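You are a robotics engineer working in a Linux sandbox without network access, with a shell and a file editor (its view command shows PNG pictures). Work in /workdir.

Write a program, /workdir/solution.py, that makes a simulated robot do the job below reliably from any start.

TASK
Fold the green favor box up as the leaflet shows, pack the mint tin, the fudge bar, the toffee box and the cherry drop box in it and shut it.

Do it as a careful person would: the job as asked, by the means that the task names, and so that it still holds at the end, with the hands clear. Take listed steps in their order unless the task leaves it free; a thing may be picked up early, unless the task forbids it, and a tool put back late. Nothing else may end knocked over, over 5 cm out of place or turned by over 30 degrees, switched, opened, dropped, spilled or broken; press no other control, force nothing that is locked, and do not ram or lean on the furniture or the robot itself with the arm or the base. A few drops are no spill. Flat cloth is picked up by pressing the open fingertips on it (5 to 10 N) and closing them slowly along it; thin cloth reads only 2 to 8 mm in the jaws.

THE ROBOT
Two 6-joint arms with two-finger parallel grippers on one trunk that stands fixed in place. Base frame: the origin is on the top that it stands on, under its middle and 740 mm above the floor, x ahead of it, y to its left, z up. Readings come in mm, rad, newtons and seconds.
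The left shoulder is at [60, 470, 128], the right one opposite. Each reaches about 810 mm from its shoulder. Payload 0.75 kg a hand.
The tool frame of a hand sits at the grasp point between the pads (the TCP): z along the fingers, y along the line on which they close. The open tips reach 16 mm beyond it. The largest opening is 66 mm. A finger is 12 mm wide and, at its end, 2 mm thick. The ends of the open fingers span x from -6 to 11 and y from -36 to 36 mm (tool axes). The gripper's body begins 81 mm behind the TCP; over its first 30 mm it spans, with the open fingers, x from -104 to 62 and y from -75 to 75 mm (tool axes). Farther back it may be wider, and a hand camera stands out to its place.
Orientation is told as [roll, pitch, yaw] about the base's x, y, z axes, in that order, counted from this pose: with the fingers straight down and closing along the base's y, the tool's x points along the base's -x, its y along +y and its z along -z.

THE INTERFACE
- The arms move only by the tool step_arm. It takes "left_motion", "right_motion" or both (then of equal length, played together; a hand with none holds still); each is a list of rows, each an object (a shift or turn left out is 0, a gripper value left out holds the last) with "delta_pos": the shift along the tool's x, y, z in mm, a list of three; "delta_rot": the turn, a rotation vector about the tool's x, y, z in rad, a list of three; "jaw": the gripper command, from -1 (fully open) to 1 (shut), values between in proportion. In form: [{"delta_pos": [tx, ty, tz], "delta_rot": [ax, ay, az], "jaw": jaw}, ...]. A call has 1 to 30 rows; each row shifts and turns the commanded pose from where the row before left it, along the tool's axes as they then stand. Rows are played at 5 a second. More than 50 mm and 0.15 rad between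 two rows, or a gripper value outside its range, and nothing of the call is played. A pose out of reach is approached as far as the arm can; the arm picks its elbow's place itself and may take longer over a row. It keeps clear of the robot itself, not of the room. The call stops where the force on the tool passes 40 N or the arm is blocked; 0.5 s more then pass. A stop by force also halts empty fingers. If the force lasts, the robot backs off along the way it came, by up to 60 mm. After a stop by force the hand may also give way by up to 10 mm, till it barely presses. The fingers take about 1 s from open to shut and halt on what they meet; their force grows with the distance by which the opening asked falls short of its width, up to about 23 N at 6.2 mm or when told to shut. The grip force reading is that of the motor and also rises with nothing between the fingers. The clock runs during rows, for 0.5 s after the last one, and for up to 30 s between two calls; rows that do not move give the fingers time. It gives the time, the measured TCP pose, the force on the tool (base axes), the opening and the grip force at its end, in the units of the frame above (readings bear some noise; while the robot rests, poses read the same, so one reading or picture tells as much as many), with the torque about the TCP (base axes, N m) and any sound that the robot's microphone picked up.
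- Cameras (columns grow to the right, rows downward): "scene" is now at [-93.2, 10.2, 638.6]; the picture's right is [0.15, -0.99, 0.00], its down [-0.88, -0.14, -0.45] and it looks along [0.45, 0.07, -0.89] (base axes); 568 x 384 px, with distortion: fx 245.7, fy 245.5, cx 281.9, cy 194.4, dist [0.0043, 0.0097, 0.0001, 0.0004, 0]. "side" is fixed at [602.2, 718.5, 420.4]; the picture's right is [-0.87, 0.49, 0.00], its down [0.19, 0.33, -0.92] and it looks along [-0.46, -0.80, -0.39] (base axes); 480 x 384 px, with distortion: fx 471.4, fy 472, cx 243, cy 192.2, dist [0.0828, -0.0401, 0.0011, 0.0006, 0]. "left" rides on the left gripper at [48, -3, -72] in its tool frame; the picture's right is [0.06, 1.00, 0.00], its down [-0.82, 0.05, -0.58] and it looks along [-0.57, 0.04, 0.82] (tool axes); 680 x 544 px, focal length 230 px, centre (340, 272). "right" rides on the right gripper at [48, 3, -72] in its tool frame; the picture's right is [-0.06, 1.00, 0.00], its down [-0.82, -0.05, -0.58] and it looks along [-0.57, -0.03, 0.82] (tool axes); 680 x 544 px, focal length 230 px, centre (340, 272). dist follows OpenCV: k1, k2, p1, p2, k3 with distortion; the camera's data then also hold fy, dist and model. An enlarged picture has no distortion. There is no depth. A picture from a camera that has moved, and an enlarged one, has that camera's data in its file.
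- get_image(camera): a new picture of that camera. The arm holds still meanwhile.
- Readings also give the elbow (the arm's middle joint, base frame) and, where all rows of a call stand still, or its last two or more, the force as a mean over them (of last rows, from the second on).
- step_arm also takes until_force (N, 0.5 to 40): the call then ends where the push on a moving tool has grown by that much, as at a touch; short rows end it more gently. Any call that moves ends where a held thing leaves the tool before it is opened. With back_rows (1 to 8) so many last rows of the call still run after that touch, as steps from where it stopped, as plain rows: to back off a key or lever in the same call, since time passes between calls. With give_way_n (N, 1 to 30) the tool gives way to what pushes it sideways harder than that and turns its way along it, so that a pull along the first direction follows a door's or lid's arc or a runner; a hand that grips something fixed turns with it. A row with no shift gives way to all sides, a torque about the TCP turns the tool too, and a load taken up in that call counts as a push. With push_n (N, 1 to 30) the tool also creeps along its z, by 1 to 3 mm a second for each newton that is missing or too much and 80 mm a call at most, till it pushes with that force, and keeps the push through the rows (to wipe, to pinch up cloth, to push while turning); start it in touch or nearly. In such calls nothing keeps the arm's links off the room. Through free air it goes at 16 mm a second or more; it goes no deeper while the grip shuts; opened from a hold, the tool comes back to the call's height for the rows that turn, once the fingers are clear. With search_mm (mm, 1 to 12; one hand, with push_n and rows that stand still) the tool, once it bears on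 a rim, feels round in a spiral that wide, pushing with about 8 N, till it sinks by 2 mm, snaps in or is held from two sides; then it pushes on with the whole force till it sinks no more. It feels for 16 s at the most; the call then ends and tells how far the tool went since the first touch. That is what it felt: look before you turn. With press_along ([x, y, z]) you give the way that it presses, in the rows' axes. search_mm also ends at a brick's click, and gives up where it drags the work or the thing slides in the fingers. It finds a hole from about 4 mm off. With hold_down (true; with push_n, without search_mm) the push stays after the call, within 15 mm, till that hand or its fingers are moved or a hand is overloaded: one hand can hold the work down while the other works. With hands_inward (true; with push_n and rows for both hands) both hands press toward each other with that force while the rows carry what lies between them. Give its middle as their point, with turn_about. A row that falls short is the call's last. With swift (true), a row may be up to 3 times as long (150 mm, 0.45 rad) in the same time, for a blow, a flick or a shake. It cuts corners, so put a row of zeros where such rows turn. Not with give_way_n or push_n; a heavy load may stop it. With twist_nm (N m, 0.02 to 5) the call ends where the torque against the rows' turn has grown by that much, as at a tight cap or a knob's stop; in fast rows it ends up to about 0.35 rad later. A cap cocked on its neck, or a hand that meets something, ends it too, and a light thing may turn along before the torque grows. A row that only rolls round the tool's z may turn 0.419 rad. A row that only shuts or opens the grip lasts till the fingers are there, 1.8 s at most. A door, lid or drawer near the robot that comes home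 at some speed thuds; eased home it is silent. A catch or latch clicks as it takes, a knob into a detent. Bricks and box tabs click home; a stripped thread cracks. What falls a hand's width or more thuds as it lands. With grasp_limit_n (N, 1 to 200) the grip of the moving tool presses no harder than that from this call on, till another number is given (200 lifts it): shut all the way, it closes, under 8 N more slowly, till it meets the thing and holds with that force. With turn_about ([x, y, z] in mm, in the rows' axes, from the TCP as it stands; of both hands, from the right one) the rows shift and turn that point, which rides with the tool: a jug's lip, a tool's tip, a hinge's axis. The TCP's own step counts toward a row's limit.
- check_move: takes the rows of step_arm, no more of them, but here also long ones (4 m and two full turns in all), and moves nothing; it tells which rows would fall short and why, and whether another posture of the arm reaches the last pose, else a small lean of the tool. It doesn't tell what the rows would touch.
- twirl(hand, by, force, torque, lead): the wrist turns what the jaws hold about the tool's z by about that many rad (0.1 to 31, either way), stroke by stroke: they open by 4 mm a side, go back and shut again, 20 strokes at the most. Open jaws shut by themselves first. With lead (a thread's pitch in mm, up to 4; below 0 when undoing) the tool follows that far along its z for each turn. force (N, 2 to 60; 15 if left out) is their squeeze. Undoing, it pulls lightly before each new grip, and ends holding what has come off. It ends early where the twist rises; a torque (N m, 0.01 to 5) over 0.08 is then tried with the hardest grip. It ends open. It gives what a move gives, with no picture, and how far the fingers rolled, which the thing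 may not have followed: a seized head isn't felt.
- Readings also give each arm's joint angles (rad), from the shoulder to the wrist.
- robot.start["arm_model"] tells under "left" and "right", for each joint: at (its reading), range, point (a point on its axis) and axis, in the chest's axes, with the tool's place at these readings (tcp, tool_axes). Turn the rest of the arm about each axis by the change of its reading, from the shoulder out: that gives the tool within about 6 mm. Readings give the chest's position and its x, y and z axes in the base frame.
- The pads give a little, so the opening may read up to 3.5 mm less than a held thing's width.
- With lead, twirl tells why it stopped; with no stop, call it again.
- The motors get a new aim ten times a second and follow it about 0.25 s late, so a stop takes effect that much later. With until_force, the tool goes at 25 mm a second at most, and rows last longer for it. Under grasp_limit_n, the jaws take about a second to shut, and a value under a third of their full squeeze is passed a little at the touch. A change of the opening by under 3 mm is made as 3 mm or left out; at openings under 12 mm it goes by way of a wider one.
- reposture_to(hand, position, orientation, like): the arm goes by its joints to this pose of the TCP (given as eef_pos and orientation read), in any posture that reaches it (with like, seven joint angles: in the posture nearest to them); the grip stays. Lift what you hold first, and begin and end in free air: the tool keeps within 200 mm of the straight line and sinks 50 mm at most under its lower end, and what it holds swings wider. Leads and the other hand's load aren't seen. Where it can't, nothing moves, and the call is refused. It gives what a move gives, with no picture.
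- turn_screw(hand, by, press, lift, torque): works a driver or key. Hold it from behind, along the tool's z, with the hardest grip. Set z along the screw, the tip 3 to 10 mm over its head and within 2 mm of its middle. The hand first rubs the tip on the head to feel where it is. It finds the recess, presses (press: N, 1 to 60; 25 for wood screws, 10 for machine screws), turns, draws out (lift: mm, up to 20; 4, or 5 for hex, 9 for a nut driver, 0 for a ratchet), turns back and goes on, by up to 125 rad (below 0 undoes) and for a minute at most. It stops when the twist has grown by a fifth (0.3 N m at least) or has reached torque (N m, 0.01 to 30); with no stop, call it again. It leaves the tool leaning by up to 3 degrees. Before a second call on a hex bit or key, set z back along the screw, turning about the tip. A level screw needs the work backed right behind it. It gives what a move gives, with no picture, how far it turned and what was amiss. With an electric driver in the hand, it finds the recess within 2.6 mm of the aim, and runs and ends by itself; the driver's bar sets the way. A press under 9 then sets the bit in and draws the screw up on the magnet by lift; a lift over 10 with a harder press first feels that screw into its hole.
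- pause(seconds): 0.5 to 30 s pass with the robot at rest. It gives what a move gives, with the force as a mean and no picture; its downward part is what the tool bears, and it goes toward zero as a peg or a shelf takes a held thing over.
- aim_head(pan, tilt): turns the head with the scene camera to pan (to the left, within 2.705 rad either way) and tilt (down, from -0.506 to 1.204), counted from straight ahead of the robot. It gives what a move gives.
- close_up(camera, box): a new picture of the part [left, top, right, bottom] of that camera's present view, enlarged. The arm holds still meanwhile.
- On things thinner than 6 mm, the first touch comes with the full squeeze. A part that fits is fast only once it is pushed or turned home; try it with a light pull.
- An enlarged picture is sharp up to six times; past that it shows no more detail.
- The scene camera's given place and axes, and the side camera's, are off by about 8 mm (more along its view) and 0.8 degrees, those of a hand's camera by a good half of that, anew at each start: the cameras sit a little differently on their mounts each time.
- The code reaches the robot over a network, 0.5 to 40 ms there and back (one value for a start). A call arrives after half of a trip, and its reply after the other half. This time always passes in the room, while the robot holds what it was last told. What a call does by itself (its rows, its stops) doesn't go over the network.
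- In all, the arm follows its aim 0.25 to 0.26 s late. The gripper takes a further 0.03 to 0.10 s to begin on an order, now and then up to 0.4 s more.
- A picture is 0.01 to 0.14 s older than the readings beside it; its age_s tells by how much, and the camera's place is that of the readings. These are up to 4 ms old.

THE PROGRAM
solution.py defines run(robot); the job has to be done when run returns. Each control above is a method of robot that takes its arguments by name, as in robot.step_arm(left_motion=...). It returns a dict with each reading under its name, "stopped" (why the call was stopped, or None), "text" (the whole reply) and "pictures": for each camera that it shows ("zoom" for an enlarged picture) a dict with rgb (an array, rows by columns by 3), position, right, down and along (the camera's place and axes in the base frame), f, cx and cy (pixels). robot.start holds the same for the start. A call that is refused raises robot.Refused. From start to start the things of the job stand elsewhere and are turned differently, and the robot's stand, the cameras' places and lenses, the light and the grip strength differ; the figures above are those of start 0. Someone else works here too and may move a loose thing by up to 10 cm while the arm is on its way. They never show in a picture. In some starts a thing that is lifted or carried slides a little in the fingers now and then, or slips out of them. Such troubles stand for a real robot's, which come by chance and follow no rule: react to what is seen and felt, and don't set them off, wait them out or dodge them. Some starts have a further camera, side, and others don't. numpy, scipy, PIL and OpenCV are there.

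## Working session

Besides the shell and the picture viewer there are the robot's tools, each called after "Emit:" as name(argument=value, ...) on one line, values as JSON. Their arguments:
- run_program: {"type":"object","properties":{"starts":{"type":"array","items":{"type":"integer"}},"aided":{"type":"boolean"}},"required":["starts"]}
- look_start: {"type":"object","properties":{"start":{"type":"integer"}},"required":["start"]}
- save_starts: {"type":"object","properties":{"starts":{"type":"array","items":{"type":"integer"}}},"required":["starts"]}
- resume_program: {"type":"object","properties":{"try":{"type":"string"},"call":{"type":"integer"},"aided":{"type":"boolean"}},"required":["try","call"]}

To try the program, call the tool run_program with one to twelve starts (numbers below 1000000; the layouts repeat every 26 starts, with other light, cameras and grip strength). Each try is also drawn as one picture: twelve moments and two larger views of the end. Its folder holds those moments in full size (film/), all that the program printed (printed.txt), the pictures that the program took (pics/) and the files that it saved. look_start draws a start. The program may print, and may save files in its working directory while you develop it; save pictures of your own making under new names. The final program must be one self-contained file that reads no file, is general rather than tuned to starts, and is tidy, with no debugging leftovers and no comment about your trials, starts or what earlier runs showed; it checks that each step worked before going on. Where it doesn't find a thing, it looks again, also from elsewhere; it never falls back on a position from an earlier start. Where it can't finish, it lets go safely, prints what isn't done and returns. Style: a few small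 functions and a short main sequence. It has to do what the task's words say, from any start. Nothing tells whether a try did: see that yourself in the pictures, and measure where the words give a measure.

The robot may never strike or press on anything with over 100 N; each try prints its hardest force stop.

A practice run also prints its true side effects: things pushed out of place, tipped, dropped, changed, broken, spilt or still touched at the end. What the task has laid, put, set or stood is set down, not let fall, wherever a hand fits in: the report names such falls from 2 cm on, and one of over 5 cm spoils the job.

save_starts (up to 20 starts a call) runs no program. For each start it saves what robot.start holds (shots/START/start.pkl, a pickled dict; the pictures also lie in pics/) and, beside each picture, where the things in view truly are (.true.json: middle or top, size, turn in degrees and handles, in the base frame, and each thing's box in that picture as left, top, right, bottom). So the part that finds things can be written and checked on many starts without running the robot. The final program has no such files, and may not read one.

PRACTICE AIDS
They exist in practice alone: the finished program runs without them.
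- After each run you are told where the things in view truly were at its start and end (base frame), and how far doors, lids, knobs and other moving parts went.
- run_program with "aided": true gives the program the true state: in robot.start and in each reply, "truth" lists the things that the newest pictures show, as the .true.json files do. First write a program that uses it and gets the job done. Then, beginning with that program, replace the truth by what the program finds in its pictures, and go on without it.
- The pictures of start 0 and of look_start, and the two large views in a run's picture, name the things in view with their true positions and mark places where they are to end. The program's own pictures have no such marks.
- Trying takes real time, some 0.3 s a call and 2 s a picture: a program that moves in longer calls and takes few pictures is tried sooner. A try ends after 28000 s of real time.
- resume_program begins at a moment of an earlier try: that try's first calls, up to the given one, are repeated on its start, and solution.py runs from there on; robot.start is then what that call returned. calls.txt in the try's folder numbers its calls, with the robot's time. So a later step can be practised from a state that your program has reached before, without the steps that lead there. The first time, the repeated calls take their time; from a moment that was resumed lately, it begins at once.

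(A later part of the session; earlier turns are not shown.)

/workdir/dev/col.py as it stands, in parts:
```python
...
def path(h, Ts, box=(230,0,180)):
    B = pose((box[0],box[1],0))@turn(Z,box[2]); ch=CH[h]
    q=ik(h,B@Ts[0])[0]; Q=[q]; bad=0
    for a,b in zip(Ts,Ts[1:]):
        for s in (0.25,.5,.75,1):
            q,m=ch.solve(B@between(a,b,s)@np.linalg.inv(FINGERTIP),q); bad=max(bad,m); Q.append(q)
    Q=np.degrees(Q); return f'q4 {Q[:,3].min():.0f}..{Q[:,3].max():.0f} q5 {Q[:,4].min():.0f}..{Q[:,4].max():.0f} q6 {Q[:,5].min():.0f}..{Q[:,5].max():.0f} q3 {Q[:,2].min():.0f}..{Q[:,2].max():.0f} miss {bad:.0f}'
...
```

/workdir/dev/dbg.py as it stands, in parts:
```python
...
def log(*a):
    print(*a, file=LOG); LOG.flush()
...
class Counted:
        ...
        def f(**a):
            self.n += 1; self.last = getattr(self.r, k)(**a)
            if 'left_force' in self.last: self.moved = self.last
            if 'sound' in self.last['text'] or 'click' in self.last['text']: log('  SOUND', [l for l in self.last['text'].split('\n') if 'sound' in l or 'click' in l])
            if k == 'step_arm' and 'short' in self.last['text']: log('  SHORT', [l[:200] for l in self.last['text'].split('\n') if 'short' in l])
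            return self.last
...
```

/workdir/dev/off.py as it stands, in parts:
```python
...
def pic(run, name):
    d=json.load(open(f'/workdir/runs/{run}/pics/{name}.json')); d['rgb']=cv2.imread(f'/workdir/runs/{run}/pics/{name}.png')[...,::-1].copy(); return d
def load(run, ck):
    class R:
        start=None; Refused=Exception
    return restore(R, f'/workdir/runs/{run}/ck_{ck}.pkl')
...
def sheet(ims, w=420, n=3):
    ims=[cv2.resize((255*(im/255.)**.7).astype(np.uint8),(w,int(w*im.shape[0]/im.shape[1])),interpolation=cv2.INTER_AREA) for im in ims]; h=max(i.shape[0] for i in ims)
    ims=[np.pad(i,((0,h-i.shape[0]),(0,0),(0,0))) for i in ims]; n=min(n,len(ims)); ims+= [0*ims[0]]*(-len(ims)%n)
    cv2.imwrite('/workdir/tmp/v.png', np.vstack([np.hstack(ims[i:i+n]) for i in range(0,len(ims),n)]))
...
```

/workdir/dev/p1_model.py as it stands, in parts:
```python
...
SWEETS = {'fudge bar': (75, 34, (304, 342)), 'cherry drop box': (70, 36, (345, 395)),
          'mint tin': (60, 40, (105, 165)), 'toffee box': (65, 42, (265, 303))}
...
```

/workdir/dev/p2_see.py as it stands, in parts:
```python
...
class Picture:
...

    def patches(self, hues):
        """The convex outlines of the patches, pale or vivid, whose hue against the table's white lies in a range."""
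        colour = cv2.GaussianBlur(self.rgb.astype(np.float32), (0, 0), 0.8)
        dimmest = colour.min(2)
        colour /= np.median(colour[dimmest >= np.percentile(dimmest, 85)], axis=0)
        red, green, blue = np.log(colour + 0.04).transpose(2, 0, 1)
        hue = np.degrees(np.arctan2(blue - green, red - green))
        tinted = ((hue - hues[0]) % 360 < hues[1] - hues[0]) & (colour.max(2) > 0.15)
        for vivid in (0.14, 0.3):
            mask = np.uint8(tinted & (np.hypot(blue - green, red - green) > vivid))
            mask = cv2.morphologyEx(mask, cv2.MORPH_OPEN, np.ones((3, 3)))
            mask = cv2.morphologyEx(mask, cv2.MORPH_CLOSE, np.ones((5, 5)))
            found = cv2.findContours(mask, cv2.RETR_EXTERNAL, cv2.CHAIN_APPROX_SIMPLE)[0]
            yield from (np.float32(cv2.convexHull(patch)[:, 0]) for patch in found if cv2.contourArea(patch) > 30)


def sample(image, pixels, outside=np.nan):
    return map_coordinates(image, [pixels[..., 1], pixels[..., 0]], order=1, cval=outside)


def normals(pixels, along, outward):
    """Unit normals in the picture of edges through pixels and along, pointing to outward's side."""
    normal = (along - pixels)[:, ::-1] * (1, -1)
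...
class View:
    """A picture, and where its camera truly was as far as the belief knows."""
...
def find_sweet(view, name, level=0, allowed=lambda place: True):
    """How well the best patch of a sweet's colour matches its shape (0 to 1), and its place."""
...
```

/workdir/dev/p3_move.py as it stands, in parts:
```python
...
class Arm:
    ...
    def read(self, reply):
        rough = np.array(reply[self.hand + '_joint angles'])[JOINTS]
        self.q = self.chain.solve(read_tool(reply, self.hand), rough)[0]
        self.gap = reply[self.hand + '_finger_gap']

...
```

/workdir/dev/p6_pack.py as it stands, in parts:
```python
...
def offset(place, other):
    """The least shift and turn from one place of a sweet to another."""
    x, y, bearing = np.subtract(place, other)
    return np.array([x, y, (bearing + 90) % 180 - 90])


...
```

```bash
cd /workdir; for s in 11 17; do grep -v '^cal\|^check' runs/059_start$s/log.txt | cut -c1-170 | sed -n '/## locked/,$p' | head -40; echo; done; ls runs/059_start17/pics | grep png | tr '\n' ' '; echo; ls runs/059_start11/pics | grep png | tr '\n' ' '
```

```text
## locked |
CKPT locked call 286 t 461.3
  survey fudge 0.78 [162.6 632.7  72.6] err [-150.4 1070.7   27.6]
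  hover45 fudge 0.6 [ 31.9 763.2 139.6] err [-281.1 1201.2  -85.4]
TROUBLE the fudge bar is not where it was
trouble  L 75,-626,40 e2,6,-5 F0,0,3 g66 | front=89
look [97.9] 0.65 [ 233.1    0.9 -180.3] {'lid': -38}
  in box fudge bar 0
   at None
NOT DONE
  survey fudge 0.78 [162.6 632.6  73.3] err [-150.4 1070.6   28.3]
  hover45 fudge 0.72 [138.1 742.8 128.2] err [-174.9 1180.8   83.2]
TROUBLE the fudge bar is not where it was
trouble  L 74,-628,42 e1,4,-3 F2,0,3 g66 |
look [98.] 0.7 [ 232.9    0.7 -180.2] {'lid': -38}
  in box fudge bar 0
   at None
NOT DONE
  survey fudge 0.77 [165.1 634.   67.2] err [-147.9 1072.    22.2]
  hover45 fudge 0.7 [142.4 707.2  96.5] err [-170.6 1145.2   51.5]
TROUBLE the fudge bar is not where it was
trouble  L 73,-629,43 e3,4,-2 F1,1,3 g66 |
look [98.1] 0.67 [ 232.9    0.7 -180.2] {'lid': -38}
  in box fudge bar 0
   at None
NOT DONE
  survey fudge 0.77 [162.9 632.8  72.2] err [-150.1 1070.8   27.2]
  hover45 fudge 0.64 [123.8 759.7 101.2] err [-189.2 1197.7   56.2]
TROUBLE the fudge bar is not where it was
trouble  L 74,-628,43 e2,3,-2 F1,0,4 g66 |
look [98.2] 0.71 [ 232.7    0.7 -180.2] {'lid': -38}
  in box fudge bar 0
   at None
NOT DONE
  survey fudge 0.78 [164.7 633.9  67.4] err [-148.3 1071.9   22.4]
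  hover45 fudge 0.76 [149.3 747.4 121.4] err [-163.7 1185.4   76.4]
TROUBLE the fudge bar is not where it was
trouble  L 73,-631,43 e2,2,-2 F0,2,4 g66 |
look [98.] 0.71 [ 232.6    0.7 -180.2] {'lid': -38}
  in box fudge bar 0

## locked |
CKPT locked call 283 t 484.8
  survey fudge 0.72 [  83.3 -307.7   81.1] err [  4.3 -24.7 -45.9]
  draw fudge 0.65 [  82.  -278.1  113.2] err [  3.    4.9 -13.8]
TROUBLE the fudge bar lay too near the arm
trouble  L 2,-289,151 e-1,1,1 F-1,2,0 g44 |
look [97.7] 0.66 [ 231.2   -0.5 -180.5] {'lid': -38}
  in box fudge bar 0
   at None
NOT DONE
  survey fudge 0.7 [234.3 621.7  81.9] err [155.3 904.7 -45.1]
  hover45 fudge 0.62 [ 59.5 747.2 152. ] err [ -19.5 1030.2   25. ]
TROUBLE the fudge bar is not where it was
trouble  L 4,-617,39 e2,5,-6 F0,0,3 g64 R -2,289,150 e0,0,0 F0,-1,-1 g18 | front=89
look [97.5] 0.71 [ 230.9   -0.4 -180.5] {'lid': -38}
  in box fudge bar 0
   at None
NOT DONE
  survey fudge 0.7 [  90.1 -302.5  124.2] err [ 11.1 -19.5  -2.8]
  draw fudge 0.66 [  75.1 -280.4  127.4] err [-3.9  2.6  0.4]
TROUBLE the fudge bar lay too near the arm
trouble  L 2,-290,151 e-1,1,1 F-1,1,0 g64 |
look [97.7] 0.72 [ 230.8   -0.4 -180.5] {'lid': -38}
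  in box fudge bar 0
   at None
NOT DONE
  survey fudge 0.73 [224.3 622.5  59.5] err [145.3 905.5 -67.5]
  hover45 fudge 0.76 [544.5 672.4  29.8] err [465.5 955.4  82.8]
TROUBLE the fudge bar is not where it was
trouble  L 13,-619,40 e1,4,-5 F1,0,3 g64 R -2,288,151 e0,-1,1 F-1,-2,0 g18 |
look [97.7] 0.72 [ 230.7   -0.3 -180.6] {'lid': -38}
  in box fudge bar 0
   at None
NOT DONE
  survey fudge 0.69 [  91.3 -303.2  121.5] err [ 12.3 -20.2  -5.5]
  draw fudge 0.68 [  74.8 -279.9  127. ] err [-4.2  3.1  0. ]
TROUBLE the fudge bar lay too near the arm
trouble  L 2,-290,152 e-2,0,2 F-1,1,0 g64 |
look [97.9] 0.7 [ 230.5   -0.4 -180.5] {'lid': -38}
  in box fudge bar 0

000_left.png 000_right.png 000_scene.png 000_side.png 002_scene.png 004_scene.png 005_left.png 006_right.png 008_left.png 009_right.png 012_left.png 013_right.png 016_left.png 017_right.png 019_left.png 020_right.png 023_left.png 024_right.png 025_zoom.png 026_scene.png 028_zoom.png 029_zoom.png 031_left.png 032_right.png 035_left.png 036_right.png 040_right.png 043_right.png 054_right.png 070_left.png 072_left.png 085_left.png 101_zoom.png 102_zoom.png 104_left.png 105_right.png 108_left.png 109_right.png 113_left.png 114_right.png 120_zoom.png 123_zoom.png 125_zoom.png 132_zoom.png 138_zoom.png 149_zoom.png 159_zoom.png 196_zoom.png 204_zoom.png 230_zoom.png 249_zoom.png 250_zoom.png 313_zoom.png 323_zoom.png 324_zoom.png 326_left.png 327_right.png 329_left.png 330_right.png 334_left.png 335_right.png 339_right.png 346_zoom.png 347_zoom.png 348_zoom.png 349_zoom.png 351_left.png 352_right.png 355_left.png 356_right.png 359_left.png 360_right.png 364_left.png 370_zoom.png 371_zoom.png 372_zoom.png 373_zoom.png 375_left.png 376_right.png 379_left.png 380_right.png 383_left.png 384_right.png 388_right.png 395_zoom.png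 396_zoom.png 397_zoom.png 398_zoom.png 400_left.png 401_right.png 404_left.png 405_right.png 408_left.png 409_right.png 413_left.png 419_zoom.png 420_zoom.png 421_zoom.png 422_zoom.png 424_left.png 425_right.png 428_left.png 429_right.png 432_left.png 433_right.png 437_right.png 444_zoom.png 445_zoom.png 446_zoom.png 447_zoom.png 449_left.png 450_right.png 453_left.png 454_right.png 457_left.png 458_right.png 462_left.png 468_zoom.png 469_zoom.png 470_zoom.png 471_zoom.png 473_left.png 474_right.png 476_left.png 477_right.png 481_left.png 482_right.png 486_right.png 493_zoom.png 494_zoom.png 
000_left.png 000_right.png 000_scene.png 000_side.png 002_scene.png 004_scene.png 005_left.png 006_right.png 008_left.png 009_right.png 012_left.png 013_right.png 016_left.png 017_right.png 019_left.png 020_right.png 023_left.png 024_right.png 025_zoom.png 026_scene.png 028_zoom.png 029_zoom.png 036_left.png 046_zoom.png 047_zoom.png 052_left.png 054_left.png 065_left.png 082_left.png 084_left.png 097_left.png 112_zoom.png 113_zoom.png 119_zoom.png 122_zoom.png 124_zoom.png 131_zoom.png 137_zoom.png 149_zoom.png 161_zoom.png 198_zoom.png 204_zoom.png 229_zoom.png 248_zoom.png 249_zoom.png 317_zoom.png 327_zoom.png 331_left.png 335_zoom.png 336_zoom.png 337_zoom.png 341_left.png 346_zoom.png 347_zoom.png 348_zoom.png 352_left.png 356_zoom.png 357_zoom.png 358_zoom.png 362_left.png 367_zoom.png 368_zoom.png 369_zoom.png 373_left.png 377_zoom.png 378_zoom.png 379_zoom.png 383_left.png 387_zoom.png 388_zoom.png 389_zoom.png 394_left.png 398_zoom.png 399_zoom.png 
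```

```bash
cd /workdir; python3 dev/off.py <<E
ims=[pic('059_start17',n)['rgb'][...,::-1] for n in ('026_scene','029_zoom','323_zoom','324_zoom','330_right','339_right')]+[pic('059_start11',n)['rgb'][...,::-1] for n in ('026_scene','327_zoom','331_left')]
sheet(ims,w=480,n=3)
E
```

```text
(no output)
```

View /workdir/tmp/v.png

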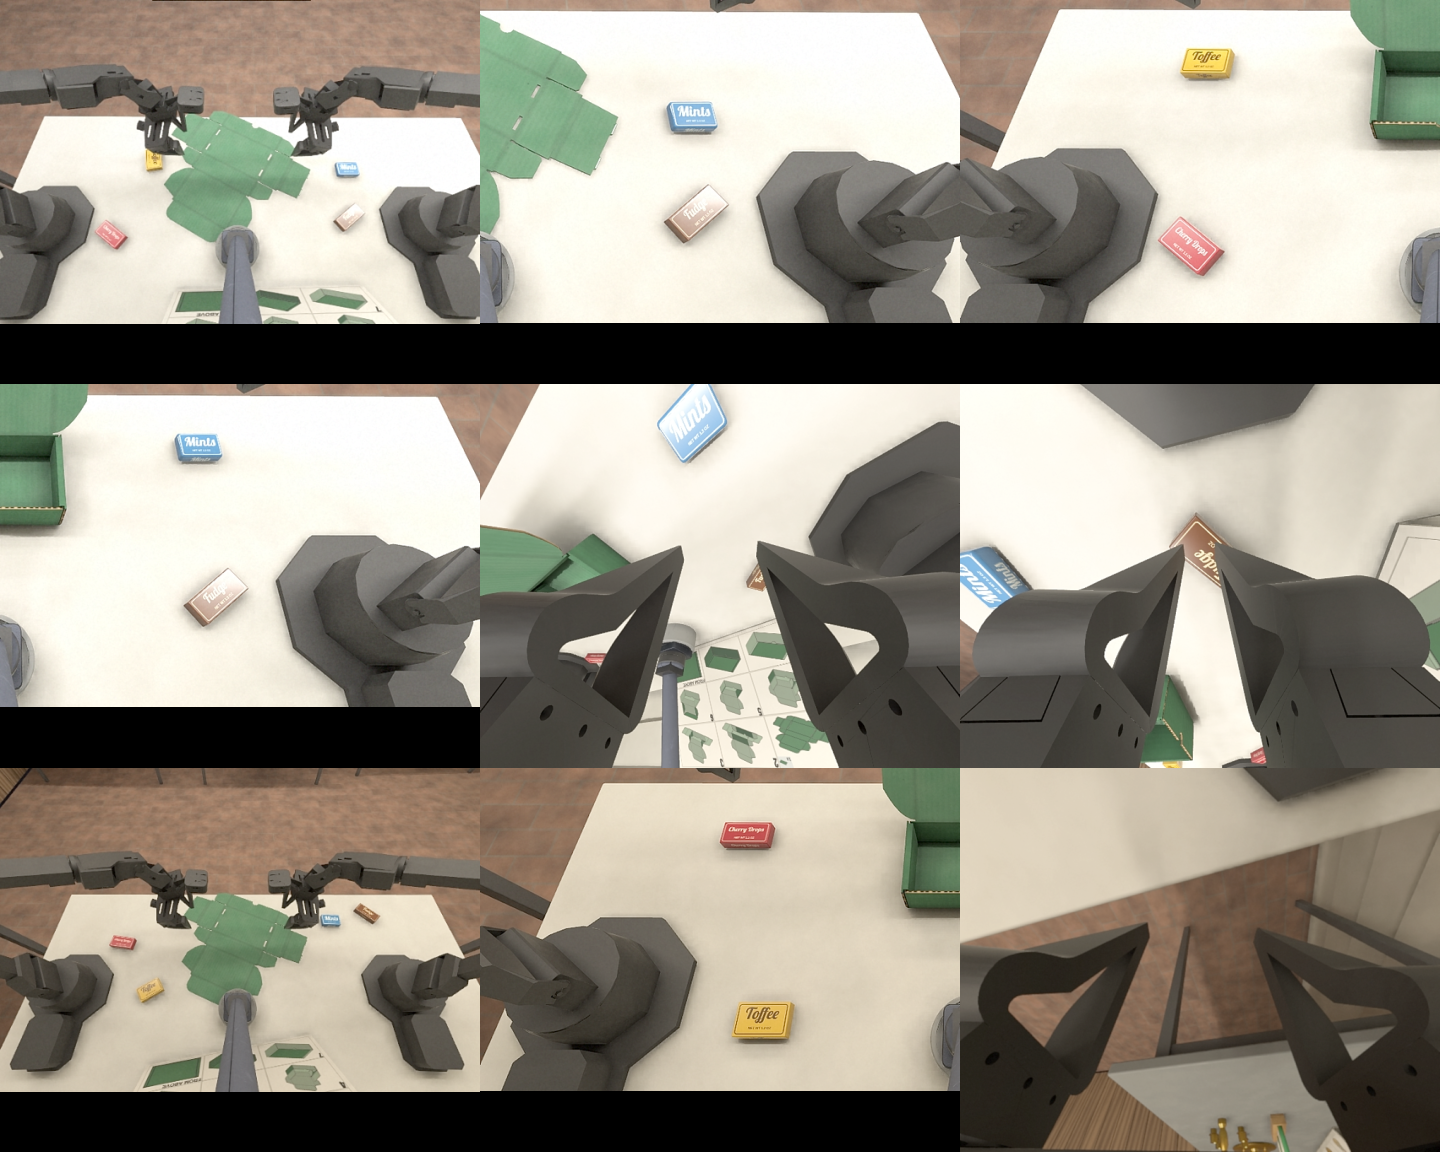

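```bash
cd /workdir; python3 dev/off.py <<E
a=pic('059_start17','324_zoom')['rgb']; print(a.shape)
h,w=a.shape[:2]; c=a[int(h*.5):int(h*.82),int(w*.34):int(w*.57)]
P=Picture(pic('059_start17','324_zoom'))
im=a[...,::-1].copy()
for p in P.patches(SWEETS['fudge bar'][2]): cv2.polylines(im,[np.int32(p)],True,(255,0,0),1)
d=im[int(h*.5):int(h*.82),int(w*.34):int(w*.57)]
cv2.imwrite('v.png',cv2.resize(np.hstack([c[...,::-1],d]),None,fx=4,fy=4,interpolation=cv2.INTER_NEAREST))
print(c[::8,::10].reshape(-1,3).max(0))
for r in c[10:70:6,30:110:8]: print(' '.join('%3d,%3d,%3d'%tuple(p) for p in r))
E
```

```text
(383, 568, 3)
[255 255 251]
253,253,241 255,253,240 255,255,244 254,255,241 255,255,241 254,255,239 254,254,242 255,254,238 255,253,236 255,255,239
253,252,239 253,252,239 252,253,241 254,251,241 251,251,237 255,255,241 255,254,241 255,252,242 254,253,238 253,251,233
255,254,238 255,255,243 254,254,239 255,255,238 255,252,234 255,248,231 255,249,232 255,254,242 253,252,236 255,251,235
254,251,236 255,253,237 252,250,233 254,247,229 248,239,221 244,237,221 193,177,166 254,249,231 255,254,238 253,249,231
254,253,237 255,252,235 252,244,223 243,234,217 210,201,185 255,255,254 255,255,248 241,231,213 255,248,232 253,249,230
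253,250,234 250,241,224 236,229,210 210,202,187 205,186,178 255,255,250 255,255,246 252,252,247 242,235,214 251,243,228
255,249,230 243,234,217 211,203,187 111, 87, 68 253,239,227 255,254,250 255,246,234 253,242,229 255,255,249 252,246,227
247,238,222 214,207,192 209,188,170 235,209,193 255,255,250 255,252,245 244,220,203 247,220,208 231,215,198 240,231,212
212,204,187 227,211,192 207,179,164 255,240,222 255,255,245 214,192,173 255,241,220 224,201,181 202,189,172 224,218,199
195,184,168 177,148,132 199,168,150 211,188,172 208,178,159 197,173,155 213,184,167  99, 76, 58 179,170,156 222,214,197
```

View /workdir/tmp/v.png

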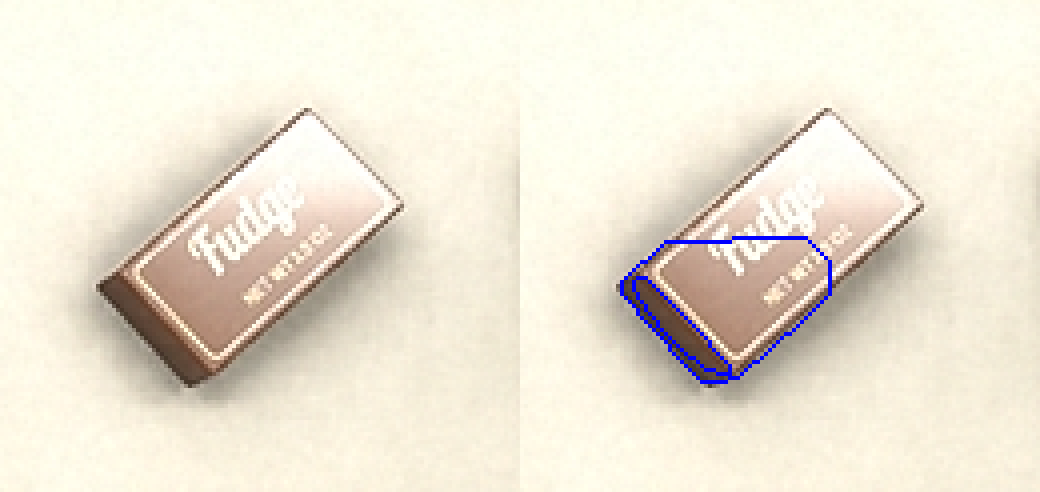

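```bash
cd /workdir; cp -r dev /tmp/dev_bak3; python3 - <<'E'
import re
s=open('dev/p2_see.py').read()
old=s[s.index("    def patches(self, hues):"):s.index("def sample(image")]
new='''    def patches(self, hues):
        """The convex outlines of the things whose hue against the table's white lies in a range: as far as
        that hue reaches, pale or vivid, and as far as their sharp edges do, since glare may bleach them."""
        colour = cv2.GaussianBlur(self.rgb.astype(np.float32), (0, 0), 0.8)
        dimmest = colour.min(2)
        colour /= np.median(colour[dimmest >= np.percentile(dimmest, 85)], axis=0)
        red, green, blue = np.log(colour + 0.04).transpose(2, 0, 1)
        hue, vivid = np.degrees(np.arctan2(blue - green, red - green)), np.hypot(blue - green, red - green)
        tinted = ((hue - hues[0]) % 360 < hues[1] - hues[0]) & (colour.max(2) > 0.15)
        masks = [cv2.morphologyEx(np.uint8(tinted & (vivid > least)), cv2.MORPH_OPEN, np.ones((3, 3)))
                 for least in (0.14, 0.3)]
        edges = cv2.Canny(np.uint8(np.clip(200 * colour, 0, 255)), 50, 100)
        for mask in (*masks, masks[0] | edges):
            mask = cv2.morphologyEx(mask, cv2.MORPH_CLOSE, np.ones((5, 5)))
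            for patch in cv2.findContours(mask, cv2.RETR_EXTERNAL, cv2.CHAIN_APPROX_SIMPLE)[0]:
                if cv2.contourArea(patch) > 30:
                    within = cv2.drawContours(np.zeros_like(mask), [patch], 0, 1, -1) > 0
                    if masks[0][within].sum() > 0.4 * (vivid[within] > 0.14).sum() + 0.05 * within.sum():
                        yield np.float32(cv2.convexHull(patch)[:, 0])


'''
open('dev/p2_see.py','w').write(s.replace(old,new))
open('tmp/old_patches.txt','w').write(old)
E
ls -d runs/05[0-9]_* runs/04[0-9]_* | tr '\n' ' '; python3 -c "
import json; print(json.load(open('/workdir/runs/059_start17/pics/324_zoom.json')).keys())"; ls runs/059_start17; head -3 runs/059_start17/calls.txt; sed -n '320,330p' runs/059_start17/calls.txt | cut -c1-200
```

```text
runs/040_start24 runs/041_start24 runs/042_start24 runs/043_start24 runs/044_start24 runs/045_start24 runs/046_start24 runs/047_start24 runs/048_start24 runs/049_start24 runs/050_start0 runs/050_start4 runs/050_start8 runs/051_start0 runs/051_start20 runs/051_start4 runs/052_start0 runs/052_start20 runs/052_start4 runs/053_start20 runs/054_start1 runs/054_start2 runs/054_start3 runs/054_start4 runs/054_start5 runs/054_start7 runs/055_start7 runs/056_start7 runs/057_start7 runs/058_start10 runs/058_start2 runs/058_start6 runs/058_start7 runs/058_start8 runs/058_start9 runs/059_start11 runs/059_start12 runs/059_start13 runs/059_start14 runs/059_start15 runs/059_start16 runs/059_start17 dict_keys(['position', 'right', 'down', 'along', 'f', 'cx', 'cy', 'age_s'])
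calls.txt
ck_back.pkl
ck_cal.pkl
ck_clear.pkl
ck_ears.pkl
ck_front.pkl
ck_locked.pkl
ck_sides.pkl
ck_square.pkl
ck_turned.pkl
film
film.png
log.txt
pics
printed.txt
solution.py
trace.pkl
1 1.2 s aim_head
2 1.3 s get_image
3 4.7 s step_arm
320 535.2 s check_move
321 538.5 s step_arm
322 539.7 s step_arm
323 539.7 s get_image
324 540.5 s step_arm
325 541.7 s step_arm
326 542.7 s step_arm
327 543.8 s step_arm
328 549.2 s step_arm
329 549.2 s close_up
330 549.6 s close_up
```

```bash
cd /workdir; cat > tmp/t_find.py <<'E'
import re, glob
new_patches = Picture.patches
ns = {}; exec('import cv2, numpy as np\nclass O:\n' + open('/workdir/tmp/old_patches.txt').read(), ns); old_patches = ns['O'].patches
for d in sorted(glob.glob('/workdir/runs/05[0-9]_start*')):
    run = d.split('/')[-1]
    if not os.path.exists(d + '/ck_cal.pkl'): continue
    L = open(d + '/log.txt').read()
    m = re.search(r'## cal.*', L)
    if not m: continue
    tr = {k: np.array([float(x) for x in v.split(',')]) for k, v in re.findall(r'(mint |fudge|toffe|cherr)=([-0-9,]+)', m[0])}
    try: rig = load(run, 'cal')
    except Exception as e: print(run, 'skip'); continue
    z = sorted(glob.glob(d + '/pics/*_zoom.json'))[1:3]
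    views = [View(rig.belief, pic(run, os.path.basename(f)[:-5])) for f in z]
    out = []
    for name in SWEETS:
        t = tr.get(name[:5])
        if t is None: continue
        for fn in (old_patches, new_patches):
            Picture.patches = fn
            r = [find_sweet(v, name, 0, lambda p: -50 < p[0] < rig.edge and abs(p[1]) < 570) for v in views]
            s, p = max(r, key=lambda f: f[0]); other = min(f[0] for f in r)
            e = offset(p, t[[0, 1, 3]]) if p is not None else np.zeros(3)
            out.append(f"{'|' if fn is old_patches else ''}{s:.2f}/{other:.1f} {np.hypot(*e[:2]):2.0f},{e[2]:+3.0f}")
    print(f'{run[:3]}_{run[9:]:2s}', *out)
E
time python3 dev/off.py < tmp/t_find.py
```

```text
051_0 
051_20
051_4 
052_0 
052_20
052_4 
054_1 
054_2 
054_3 
054_4 
054_5 
054_7 
058_10 |0.95/0.0  3, +1 0.95/0.0  3, +1 |0.65/0.0  4, +1 0.83/0.0  4, +4 |0.87/0.0  5, +1 0.87/0.0  5, +1 |0.97/0.0  2, -0 0.97/0.0  2, -0
058_2  |0.82/0.0  2, -3 0.90/0.0  3, +1 |0.97/0.0  4, -1 0.97/0.0  4, -1 |0.89/0.3  4, -3 0.91/0.5  3, +2 |0.96/0.0  4, -0 0.96/0.0  4, -0
058_6  |0.37/0.0  5, +4 0.37/0.0  5, +4 |0.97/0.0  3, +0 0.97/0.0  3, +0 |0.86/0.5  4, +6 0.90/0.5  3, -2 |0.98/0.0  4, -0 0.98/0.0  4, -0
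058_7  |0.92/0.0  4, +4 0.92/0.0  4, +4 |0.97/0.0  5, -0 0.97/0.0  5, -0 |0.86/0.0  2, -2 0.93/0.5  7, -2 |0.96/0.0  5, +0 0.96/0.0  5, +0
058_8  |0.93/0.0  6, +3 0.93/0.0  6, +3 |0.98/0.0  2, +1 0.98/0.0  2, +1 |0.92/0.0  5, +1 0.92/0.0  5, +1 |0.97/0.0  4, +1 0.97/0.0  4, +1
058_9  |0.69/0.0  8, +4 0.86/0.0  8, -2 |0.90/0.0  6, +0 0.90/0.0  6, +0 |0.88/0.0  4, -2 0.91/0.0  9, +5 |0.96/0.0  6, +2 0.96/0.0  6, +2
059_11 |0.94/0.0  1, +0 0.94/0.0  1, +0 |0.97/0.0  2, -0 0.97/0.0  2, -0 |0.86/0.0  2, +6 0.93/0.0  5, -1 |0.97/0.0  1, -0 0.97/0.0  1, -0
059_12 |0.93/0.0  3, +3 0.93/0.0  3, +3 |0.98/0.0  3, +0 0.98/0.0  3, +0 |0.87/0.0  4, -4 0.91/0.0  2, +1 |0.88/0.0  2, +0 0.88/0.0  2, +0
059_13 |0.00/0.0  0, +0 0.00/0.0  0, +0 |0.98/0.0  5, +0 0.98/0.0  5, +0 |0.89/0.0  8, +2 0.89/0.0  8, +2 |0.97/0.0  5, +1 0.97/0.0  5, +1
059_14 |0.92/0.0  8, +3 0.92/0.0  8, +3 |0.98/0.0  1, +1 0.98/0.0  1, +1 |0.87/0.4  7, -6 0.87/0.4  7, -6 |0.96/0.0  1, +0 0.96/0.0  1, +0
059_15 |0.89/0.0  5, -6 0.93/0.0  7, -1 |0.98/0.0  8, +0 0.98/0.0  8, +0 |0.91/0.0  5, -0 0.91/0.0  5, -0 |0.97/0.0  7, +1 0.97/0.0  7, +1
059_16 |0.91/0.0  5, +2 0.91/0.0  5, +2 |0.96/0.0  3, -0 0.96/0.0  3, -0 |0.90/0.0  5, +1 0.93/0.0  6, -0 |0.98/0.0  4, -1 0.98/0.0  4, -1
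059_17 |0.51/0.0  7, -5 0.84/0.0  7, +5 |0.98/0.0  2, -0 0.98/0.0  2, -0 |0.80/0.0  4, +7 0.90/0.0  8, -1 |0.96/0.0  3, -1 0.96/0.0  3, -1
real	0m11.440s
user	0m10.867s
sys	0m0.452s
```

```bash
cd /workdir; python3 dev/off.py <<E
ims=[]
for run in ('058_start6','059_start13','058_start7'):
    rig=load(run,'cal')
    for f in sorted(glob.glob(f'/workdir/runs/{run}/pics/*_zoom.json'))[1:3]:
        v=View(rig.belief,pic(run,os.path.basename(f)[:-5])); im=v.picture.rgb[...,::-1].copy()
        for n,c in (('fudge bar',(255,0,0)),('mint tin',(0,0,255))):
            for p in v.picture.patches(SWEETS[n][2]): cv2.polylines(im,[np.int32(p)],True,c,1)
        ims.append(im)
sheet(ims,w=568,n=2)
E
grep survey runs/058_start6/log.txt runs/059_start13/log.txt | grep fudge
```

```text
runs/058_start6/log.txt:  survey fudge 0.9 [  78.5 -265.4   19.3] err [ 1.5  1.6 -3.7]
runs/058_start6/log.txt:  survey fudge 0.54 [  73.1 -234.5   91.9] err [ 0.1 31.5  0.9]
runs/058_start6/log.txt:  survey fudge 0.79 [  77.4 -271.3   81.1] err [ 4.4 -5.3 -9.9]
runs/058_start6/log.txt:  survey fudge 0.84 [  75.5 -272.2   84.3] err [ 2.5 -6.2 -6.7]
runs/058_start6/log.txt:  survey fudge 0.92 [ 129.6 -268.1   90.7] err [ 3.6  1.9 -0.3]
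runs/059_start13/log.txt:  survey fudge 0.95 [ 130.8 -283.1  113.2] err [ 4.8  1.9 -0.8]
runs/059_start13/log.txt:  survey fudge 0.95 [ 130.7 -283.1  113.3] err [ 4.7  1.9 -0.7]
runs/059_start13/log.txt:  survey fudge 0.94 [ 130.6 -283.1  113.3] err [ 4.6  1.9 -0.7]
```

View /workdir/tmp/v.png

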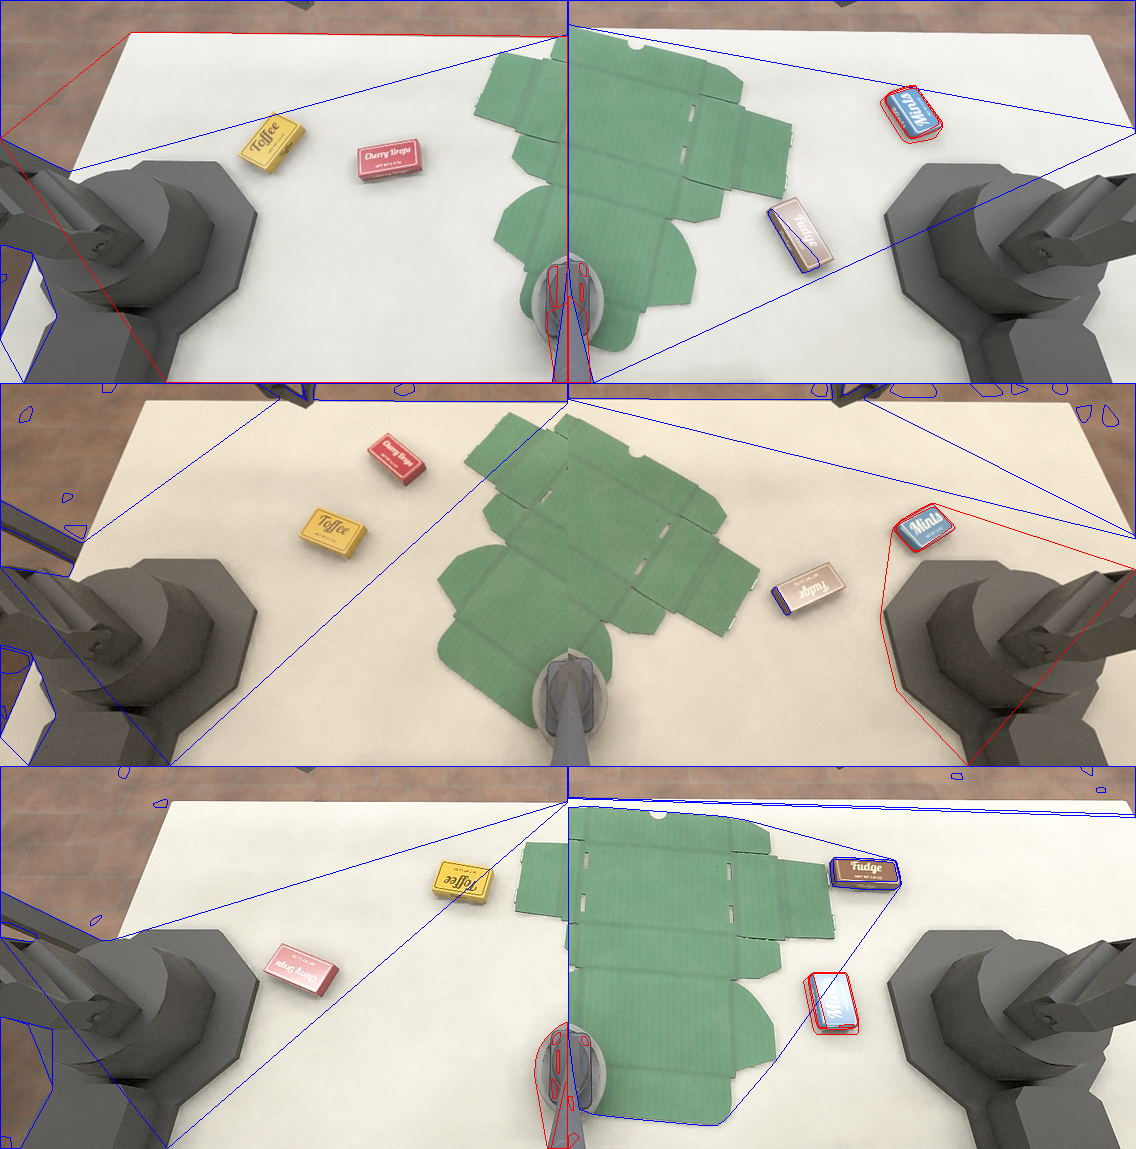

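```bash
cd /workdir; python3 - <<'E'
s=open('dev/p2_see.py').read()
s=s.replace("""                 for least in (0.14, 0.3)]
        edges""","""                 for least in (0.07, 0.14, 0.3)]
        edges""").replace("0.4 * (vivid[within] > 0.14).sum() + 0.05 * within.sum()","0.5 * (vivid[within] > 0.07).sum() + 0.05 * within.sum()")
open('dev/p2_see.py','w').write(s)
s=open('tmp/t_find.py').read().replace("abs(p[1]) < 570","abs(p[1]) < 570 and np.hypot(*p) > 75").replace("05[0-9]_start","05[4-9]_start").replace("if not m: continue\n","if not m: continue\n    m = [' '.join(L[:m.end()].split())]\n")
open('tmp/t_find.py','w').write(s)
E
python3 dev/off.py < tmp/t_find.py;  grep -h '##' runs/054_start1/log.txt | head -2;  head -20 runs/054_start1/log.txt | cut -c1-200
```

```text
054_1  |0.55/0.0  7, +2 0.72/0.0  3, -2 |0.97/0.0  5, +0 0.97/0.0  5, +0 |0.85/0.0  9, +3 0.91/0.0  8, +1 |0.91/0.0  5, +0 0.92/0.7  6, +0
054_2  |0.85/0.0  1, -3 0.98/0.0  1, -1 |0.97/0.0  5, -1 0.97/0.0  5, -1 |0.89/0.0  3, -3 0.95/0.0  3, -0 |0.96/0.0  5, -0 0.96/0.0  5, -0
054_3  |0.92/0.0  2, -3 0.98/0.0  3, -1 |0.98/0.0  1, +0 0.98/0.0  1, +0 |0.86/0.0  2, -1 0.92/0.0  2, -0 |0.96/0.0  2, +1 0.96/0.2  2, +1
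054_4  |0.95/0.0  6, +0 0.95/0.6  6, +0 |0.96/0.0  6, +0 0.96/0.0  6, +0 |0.85/0.0  4, +6 0.90/0.0  4, +4 |0.97/0.0  6, +0 0.97/0.4  6, +0
054_5  |0.94/0.0  3, -1 0.94/0.8  3, -1 |0.89/0.0  2, -0 0.89/0.8  2, -0 |0.82/0.0  2, -6 0.90/0.0  4, +6 |0.96/0.0  2, +2 0.97/0.0  3, +2
054_7  |0.93/0.0  4, +2 0.96/0.0  4, -0 |0.97/0.0  5, +0 0.97/0.0  5, +0 |0.87/0.0  2, +2 0.92/0.0  6, -2 |0.96/0.0  5, +1 0.96/0.0  5, +1
058_10 |0.95/0.0  3, +1 0.95/0.5  3, +1 |0.65/0.0  4, +1 0.96/0.0  4, +1 |0.87/0.0  5, +1 0.92/0.0  5, +1 |0.97/0.0  2, -0 0.97/0.4  2, -0
058_2  |0.82/0.0  2, -3 0.98/0.0  1, -0 |0.97/0.0  4, -1 0.97/0.0  4, -1 |0.89/0.0  4, -3 0.95/0.0  4, -0 |0.96/0.0  4, -0 0.96/0.0  4, -0
058_6  |0.37/0.0  5, +4 0.95/0.0  4, -0 |0.97/0.0  3, +0 0.97/0.0  3, +0 |0.86/0.0  4, +6 0.92/0.0  4, +3 |0.98/0.0  4, -0 0.98/0.0  4, -0
058_7  |0.92/0.0  4, +4 0.96/0.0  4, +0 |0.97/0.0  5, -0 0.97/0.0  5, -0 |0.86/0.0  2, -2 0.93/0.0  7, -2 |0.96/0.0  5, +0 0.96/0.0  5, +0
058_8  |0.93/0.0  6, +3 0.97/0.0  6, +1 |0.98/0.0  2, +1 0.98/0.0  2, +1 |0.92/0.0  5, +1 0.94/0.0  5, -0 |0.97/0.0  4, +1 0.97/0.0  4, +1
058_9  |0.69/0.0  8, +4 0.89/0.6  7, +0 |0.90/0.0  6, +0 0.92/0.0  5, -1 |0.88/0.0  4, -2 0.92/0.0  4, +1 |0.96/0.0  6, +2 0.96/0.6  6, +2
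059_11 |0.94/0.0  1, +0 0.98/0.0  1, -0 |0.97/0.0  2, -0 0.97/0.0  2, -0 |0.86/0.0  2, +6 0.93/0.0  4, +0 |0.97/0.0  1, -0 0.97/0.0  1, -0
059_12 |0.93/0.0  3, +3 0.97/0.0  3, +1 |0.98/0.0  3, +0 0.98/0.0  3, +0 |0.87/0.0  4, -4 0.92/0.0  4, -2 |0.88/0.0  2, +0 0.95/0.0  2, +0
059_13 |0.00/0.0  0, +0 0.53/0.0  4, +0 |0.98/0.0  5, +0 0.98/0.0  5, +0 |0.89/0.0  8, +2 0.93/0.0  7, +0 |0.97/0.0  5, +1 0.97/0.0  5, +1
059_14 |0.92/0.0  8, +3 0.98/0.0  8, +1 |0.98/0.0  1, +1 0.98/0.0  1, +1 |0.87/0.0  7, -6 0.93/0.0  7, -2 |0.96/0.0  1, +0 0.96/0.0  1, +0
059_15 |0.89/0.0  5, -6 0.97/0.0  6, -1 |0.98/0.0  8, +0 0.98/0.0  8, +0 |0.91/0.0  5, -0 0.93/0.0  5, +1 |0.97/0.0  7, +1 0.97/0.0  7, +1
059_16 |0.91/0.0  5, +2 0.96/0.0  5, -1 |0.96/0.0  3, -0 0.96/0.0  3, -0 |0.90/0.0  5, +1 0.94/0.0  5, -0 |0.98/0.0  4, -1 0.98/0.0  4, -1
059_17 |0.51/0.0  7, -5 0.85/0.7  6, -1 |0.98/0.0  2, -0 0.98/0.0  2, -0 |0.80/0.0  4, +7 0.90/0.0  8, -1 |0.96/0.0  3, -1 0.96/0.4  3, -1
## cal   |
## clear L -55,297,150 e2,-2,0 F1,1,1 g40 R 57,-269,149 e1,1,-1 F0,-1,0 g44 |
cal 0 left 0.86 0.72 [ 0.1 -5.4  2.4]
cal 0 right 0.92 0.73 [6.4 2.8 1.5]
cal 1 left 0.85 0.68 [0.3 0.3 2. ]
cal 1 right 0.93 0.73 [-2.1  0.2  0.9]
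cal 2 left 0.9 0.74 [ 0.3 -0.3 -0.6]
cal 2 right 0.94 0.74 [ 0.4  0.7 -1.2]
cal 3 left 1 0.67 [ 0.1  0.9 -0.6]
cal 3 right 1 0.68 [ 0.6 -1.  -0.5]
cal 4 left 1 0.72 [ 0.6 -0.4  0.3]
cal 4 right 1 0.74 [0.5 1.2 1.1]
cal 5 left 1 0.69 [0.1 0.1 0. ]
cal 5 right 1 0.74 [0.1 0.1 0.1]
scene 0.73 [227.8 -14.2  -0.    0.    0.  -11.2] edge 406
cal      L -25,142,110 e1,0,0 F-3,5,-1 g66 R 24,-113,109 e0,0,-1 F-3,-5,-1 g66 | box=223,-13,2,-11,0 mint =277,-246,9,25 fudge=107,-317,9,-98 toffe=136,320,9,153 cherr=287,281,9,132
## cal   |
CKPT cal call 26 t 28.4
  survey fudge 0.9 [ 112.4 -326.9   81.1] err [ 5.4 -9.9 -0.9]
  survey cherr 0.98 [293.1 279.  131.8] err [ 6.1 -2.  -0.2]
  survey mint  0.92 [ 286.4 -244.8   25.9] err [9.4 1.2 0.9]
  survey toffe 0.95 [139.7 318.7 152.9] err [ 3.7 -1.3 -0.1]
```

```bash
cd /workdir; python3 dev/off.py <<E
ims=[]
for run,k,n in (('054_start5',1,'fudge bar'),('054_start5',2,'cherry drop box'),('059_start17',1,'fudge bar'),('054_start1',2,'toffee box'),('059_start13',2,'fudge bar'),('054_start1',2,'fudge bar')):
    rig=load(run,'cal')
    f=sorted(glob.glob(f'/workdir/runs/{run}/pics/*_zoom.json'))[k]
    v=View(rig.belief,pic(run,os.path.basename(f)[:-5])); im=v.picture.rgb[...,::-1].copy()
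    for p in v.picture.patches(SWEETS[n][2]): cv2.polylines(im,[np.int32(p)],True,(255,0,0),1)
    print(run,n,find_sweet(v,n,0,lambda p: -50 < p[0] < rig.edge and abs(p[1]) < 570 and np.hypot(*p)>75))
    ims.append(im)
sheet(ims,w=500,n=3)
E
```

```text
054_start5 fudge bar (np.float64(0.7594167917757302), array([ 28.7, 468.3, 122.6]))
054_start5 cherry drop box (np.float64(0.7562110106707447), array([ -32.2, -496.6,   90.1]))
059_start17 fudge bar (np.float64(0.703157241060067), array([ 77.4, 461.3,  20.5]))
054_start1 toffee box (np.float64(0.6831283565191403), array([  89.8, -451.6,  163.5]))
059_start13 fudge bar (np.float64(0.5293072367173463), array([ 128.9, -282.9,  114.3]))
054_start1 fudge bar (np.float64(0.7223279138941643), array([ 109.4, -315. ,   80.3]))
```

View /workdir/tmp/v.png

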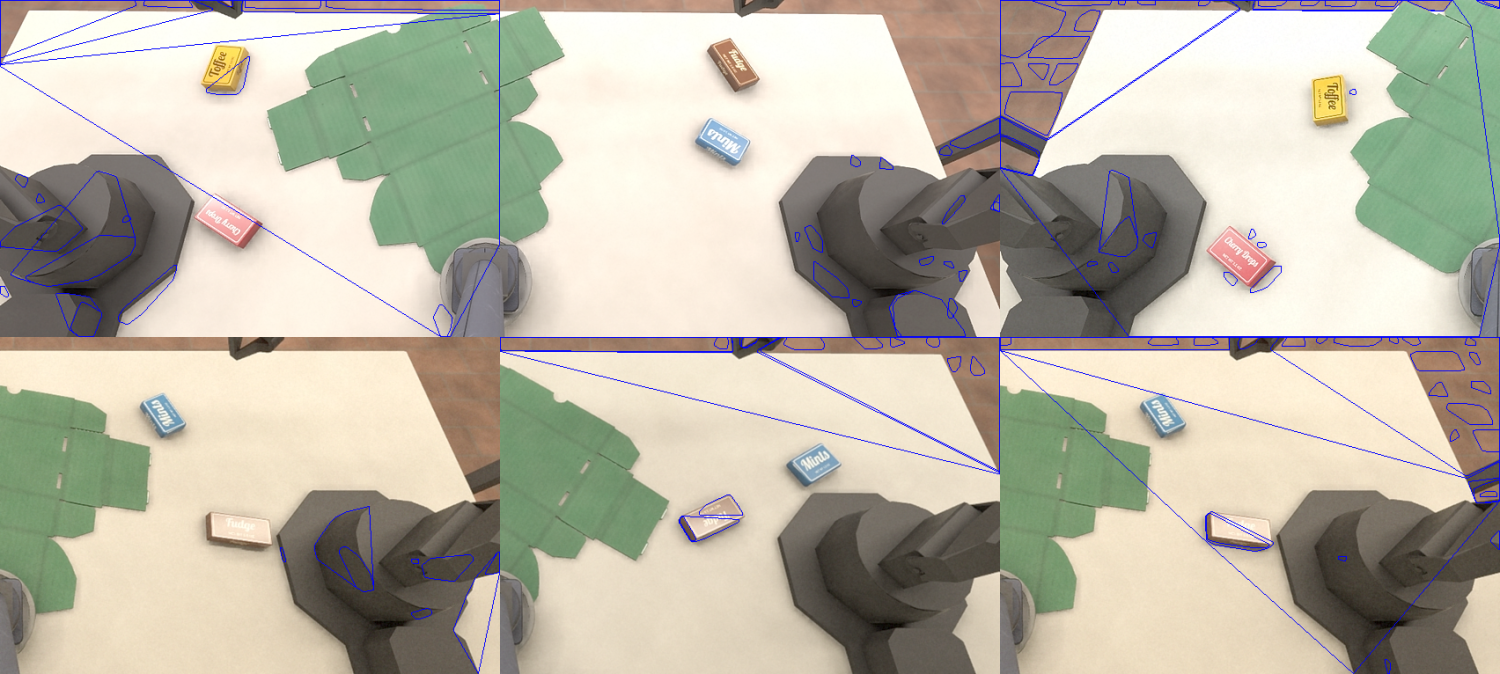

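```bash
cd /workdir; python3 - <<'E'
s=open('dev/p2_see.py').read()
s=s.replace("""                if cv2.contourArea(patch) > 30:
                    within = cv2.drawContours(np.zeros_like(mask), [patch], 0, 1, -1) > 0
                    if masks[0][within].sum() > 0.5 * (vivid[within] > 0.07).sum() + 0.05 * within.sum():
                        yield np.float32(cv2.convexHull(patch)[:, 0])
""","""                if cv2.contourArea(patch) > 30:
                    hull = cv2.convexHull(patch)
                    within = cv2.fillConvexPoly(np.zeros_like(mask), hull, 1) > 0
                    if np.mean((tinted[within] - 0.5) * vivid[within] ** 2) > 0.005:
                        yield np.float32(hull[:, 0])
""")
open('dev/p2_see.py','w').write(s)
E
time python3 dev/off.py < tmp/t_find.py
```

```text
054_1  |0.55/0.0  7, +2 0.72/0.0  3, -2 |0.97/0.0  5, +0 0.97/0.0  5, +0 |0.85/0.0  9, +3 0.91/0.0  8, +1 |0.91/0.0  5, +0 0.92/0.0  6, +0
054_2  |0.85/0.0  1, -3 0.98/0.0  1, -1 |0.97/0.0  5, -1 0.97/0.0  5, -1 |0.89/0.0  3, -3 0.95/0.0  3, -0 |0.96/0.0  5, -0 0.96/0.0  5, -0
054_3  |0.92/0.0  2, -3 0.98/0.0  3, -1 |0.98/0.0  1, +0 0.98/0.0  1, +0 |0.86/0.0  2, -1 0.92/0.0  2, -0 |0.96/0.0  2, +1 0.96/0.0  2, +1
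054_4  |0.95/0.0  6, +0 0.95/0.0  6, +0 |0.96/0.0  6, +0 0.96/0.0  6, +0 |0.85/0.0  4, +6 0.90/0.0  4, +4 |0.97/0.0  6, +0 0.97/0.0  6, +0
054_5  |0.94/0.0  3, -1 0.94/0.0  3, -1 |0.89/0.0  2, -0 0.89/0.0  2, -0 |0.82/0.0  2, -6 0.90/0.0  4, +6 |0.96/0.0  2, +2 0.97/0.0  3, +2
054_7  |0.93/0.0  4, +2 0.96/0.0  4, -0 |0.97/0.0  5, +0 0.97/0.0  5, +0 |0.87/0.0  2, +2 0.92/0.0  6, -2 |0.96/0.0  5, +1 0.96/0.0  5, +1
058_10 |0.95/0.0  3, +1 0.95/0.0  3, +1 |0.65/0.0  4, +1 0.96/0.0  4, +1 |0.87/0.0  5, +1 0.92/0.0  5, +1 |0.97/0.0  2, -0 0.97/0.0  2, -0
058_2  |0.82/0.0  2, -3 0.98/0.0  1, -0 |0.97/0.0  4, -1 0.97/0.0  4, -1 |0.89/0.0  4, -3 0.95/0.0  4, -0 |0.96/0.0  4, -0 0.96/0.0  4, -0
058_6  |0.37/0.0  5, +4 0.37/0.0  5, +4 |0.97/0.0  3, +0 0.97/0.0  3, +0 |0.86/0.0  4, +6 0.92/0.0  4, +3 |0.98/0.0  4, -0 0.98/0.0  4, -0
058_7  |0.92/0.0  4, +4 0.96/0.0  4, +0 |0.97/0.0  5, -0 0.97/0.0  5, -0 |0.86/0.0  2, -2 0.93/0.0  7, -2 |0.96/0.0  5, +0 0.96/0.0  5, +0
058_8  |0.93/0.0  6, +3 0.97/0.0  6, +1 |0.98/0.0  2, +1 0.98/0.0  2, +1 |0.92/0.0  5, +1 0.94/0.0  5, -0 |0.97/0.0  4, +1 0.97/0.0  4, +1
058_9  |0.69/0.0  8, +4 0.89/0.0  7, +0 |0.90/0.0  6, +0 0.92/0.0  5, -1 |0.88/0.0  4, -2 0.92/0.0  4, +1 |0.96/0.0  6, +2 0.96/0.0  6, +2
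059_11 |0.94/0.0  1, +0 0.98/0.0  1, -0 |0.97/0.0  2, -0 0.97/0.0  2, -0 |0.86/0.0  2, +6 0.93/0.0  4, +0 |0.97/0.0  1, -0 0.97/0.0  1, -0
059_12 |0.93/0.0  3, +3 0.97/0.0  3, +1 |0.98/0.0  3, +0 0.98/0.0  3, +0 |0.87/0.0  4, -4 0.92/0.0  4, -2 |0.88/0.0  2, +0 0.95/0.0  2, +0
059_13 |0.00/0.0  0, +0 0.53/0.0  4, +0 |0.98/0.0  5, +0 0.98/0.0  5, +0 |0.89/0.0  8, +2 0.93/0.0  7, +0 |0.97/0.0  5, +1 0.97/0.0  5, +1
059_14 |0.92/0.0  8, +3 0.98/0.0  8, +1 |0.98/0.0  1, +1 0.98/0.0  1, +1 |0.87/0.0  7, -6 0.93/0.0  7, -2 |0.96/0.0  1, +0 0.96/0.0  1, +0
059_15 |0.89/0.0  5, -6 0.97/0.0  6, -1 |0.98/0.0  8, +0 0.98/0.0  8, +0 |0.91/0.0  5, -0 0.93/0.0  5, +1 |0.97/0.0  7, +1 0.97/0.0  7, +1
059_16 |0.91/0.0  5, +2 0.96/0.0  5, -1 |0.96/0.0  3, -0 0.96/0.0  3, -0 |0.90/0.0  5, +1 0.94/0.0  5, -0 |0.98/0.0  4, -1 0.98/0.0  4, -1
059_17 |0.51/0.0  7, -5 0.85/0.0  6, -1 |0.98/0.0  2, -0 0.98/0.0  2, -0 |0.80/0.0  4, +7 0.90/0.0  8, -1 |0.96/0.0  3, -1 0.96/0.0  3, -1
real	0m14.548s
user	0m14.385s
sys	0m0.580s
```

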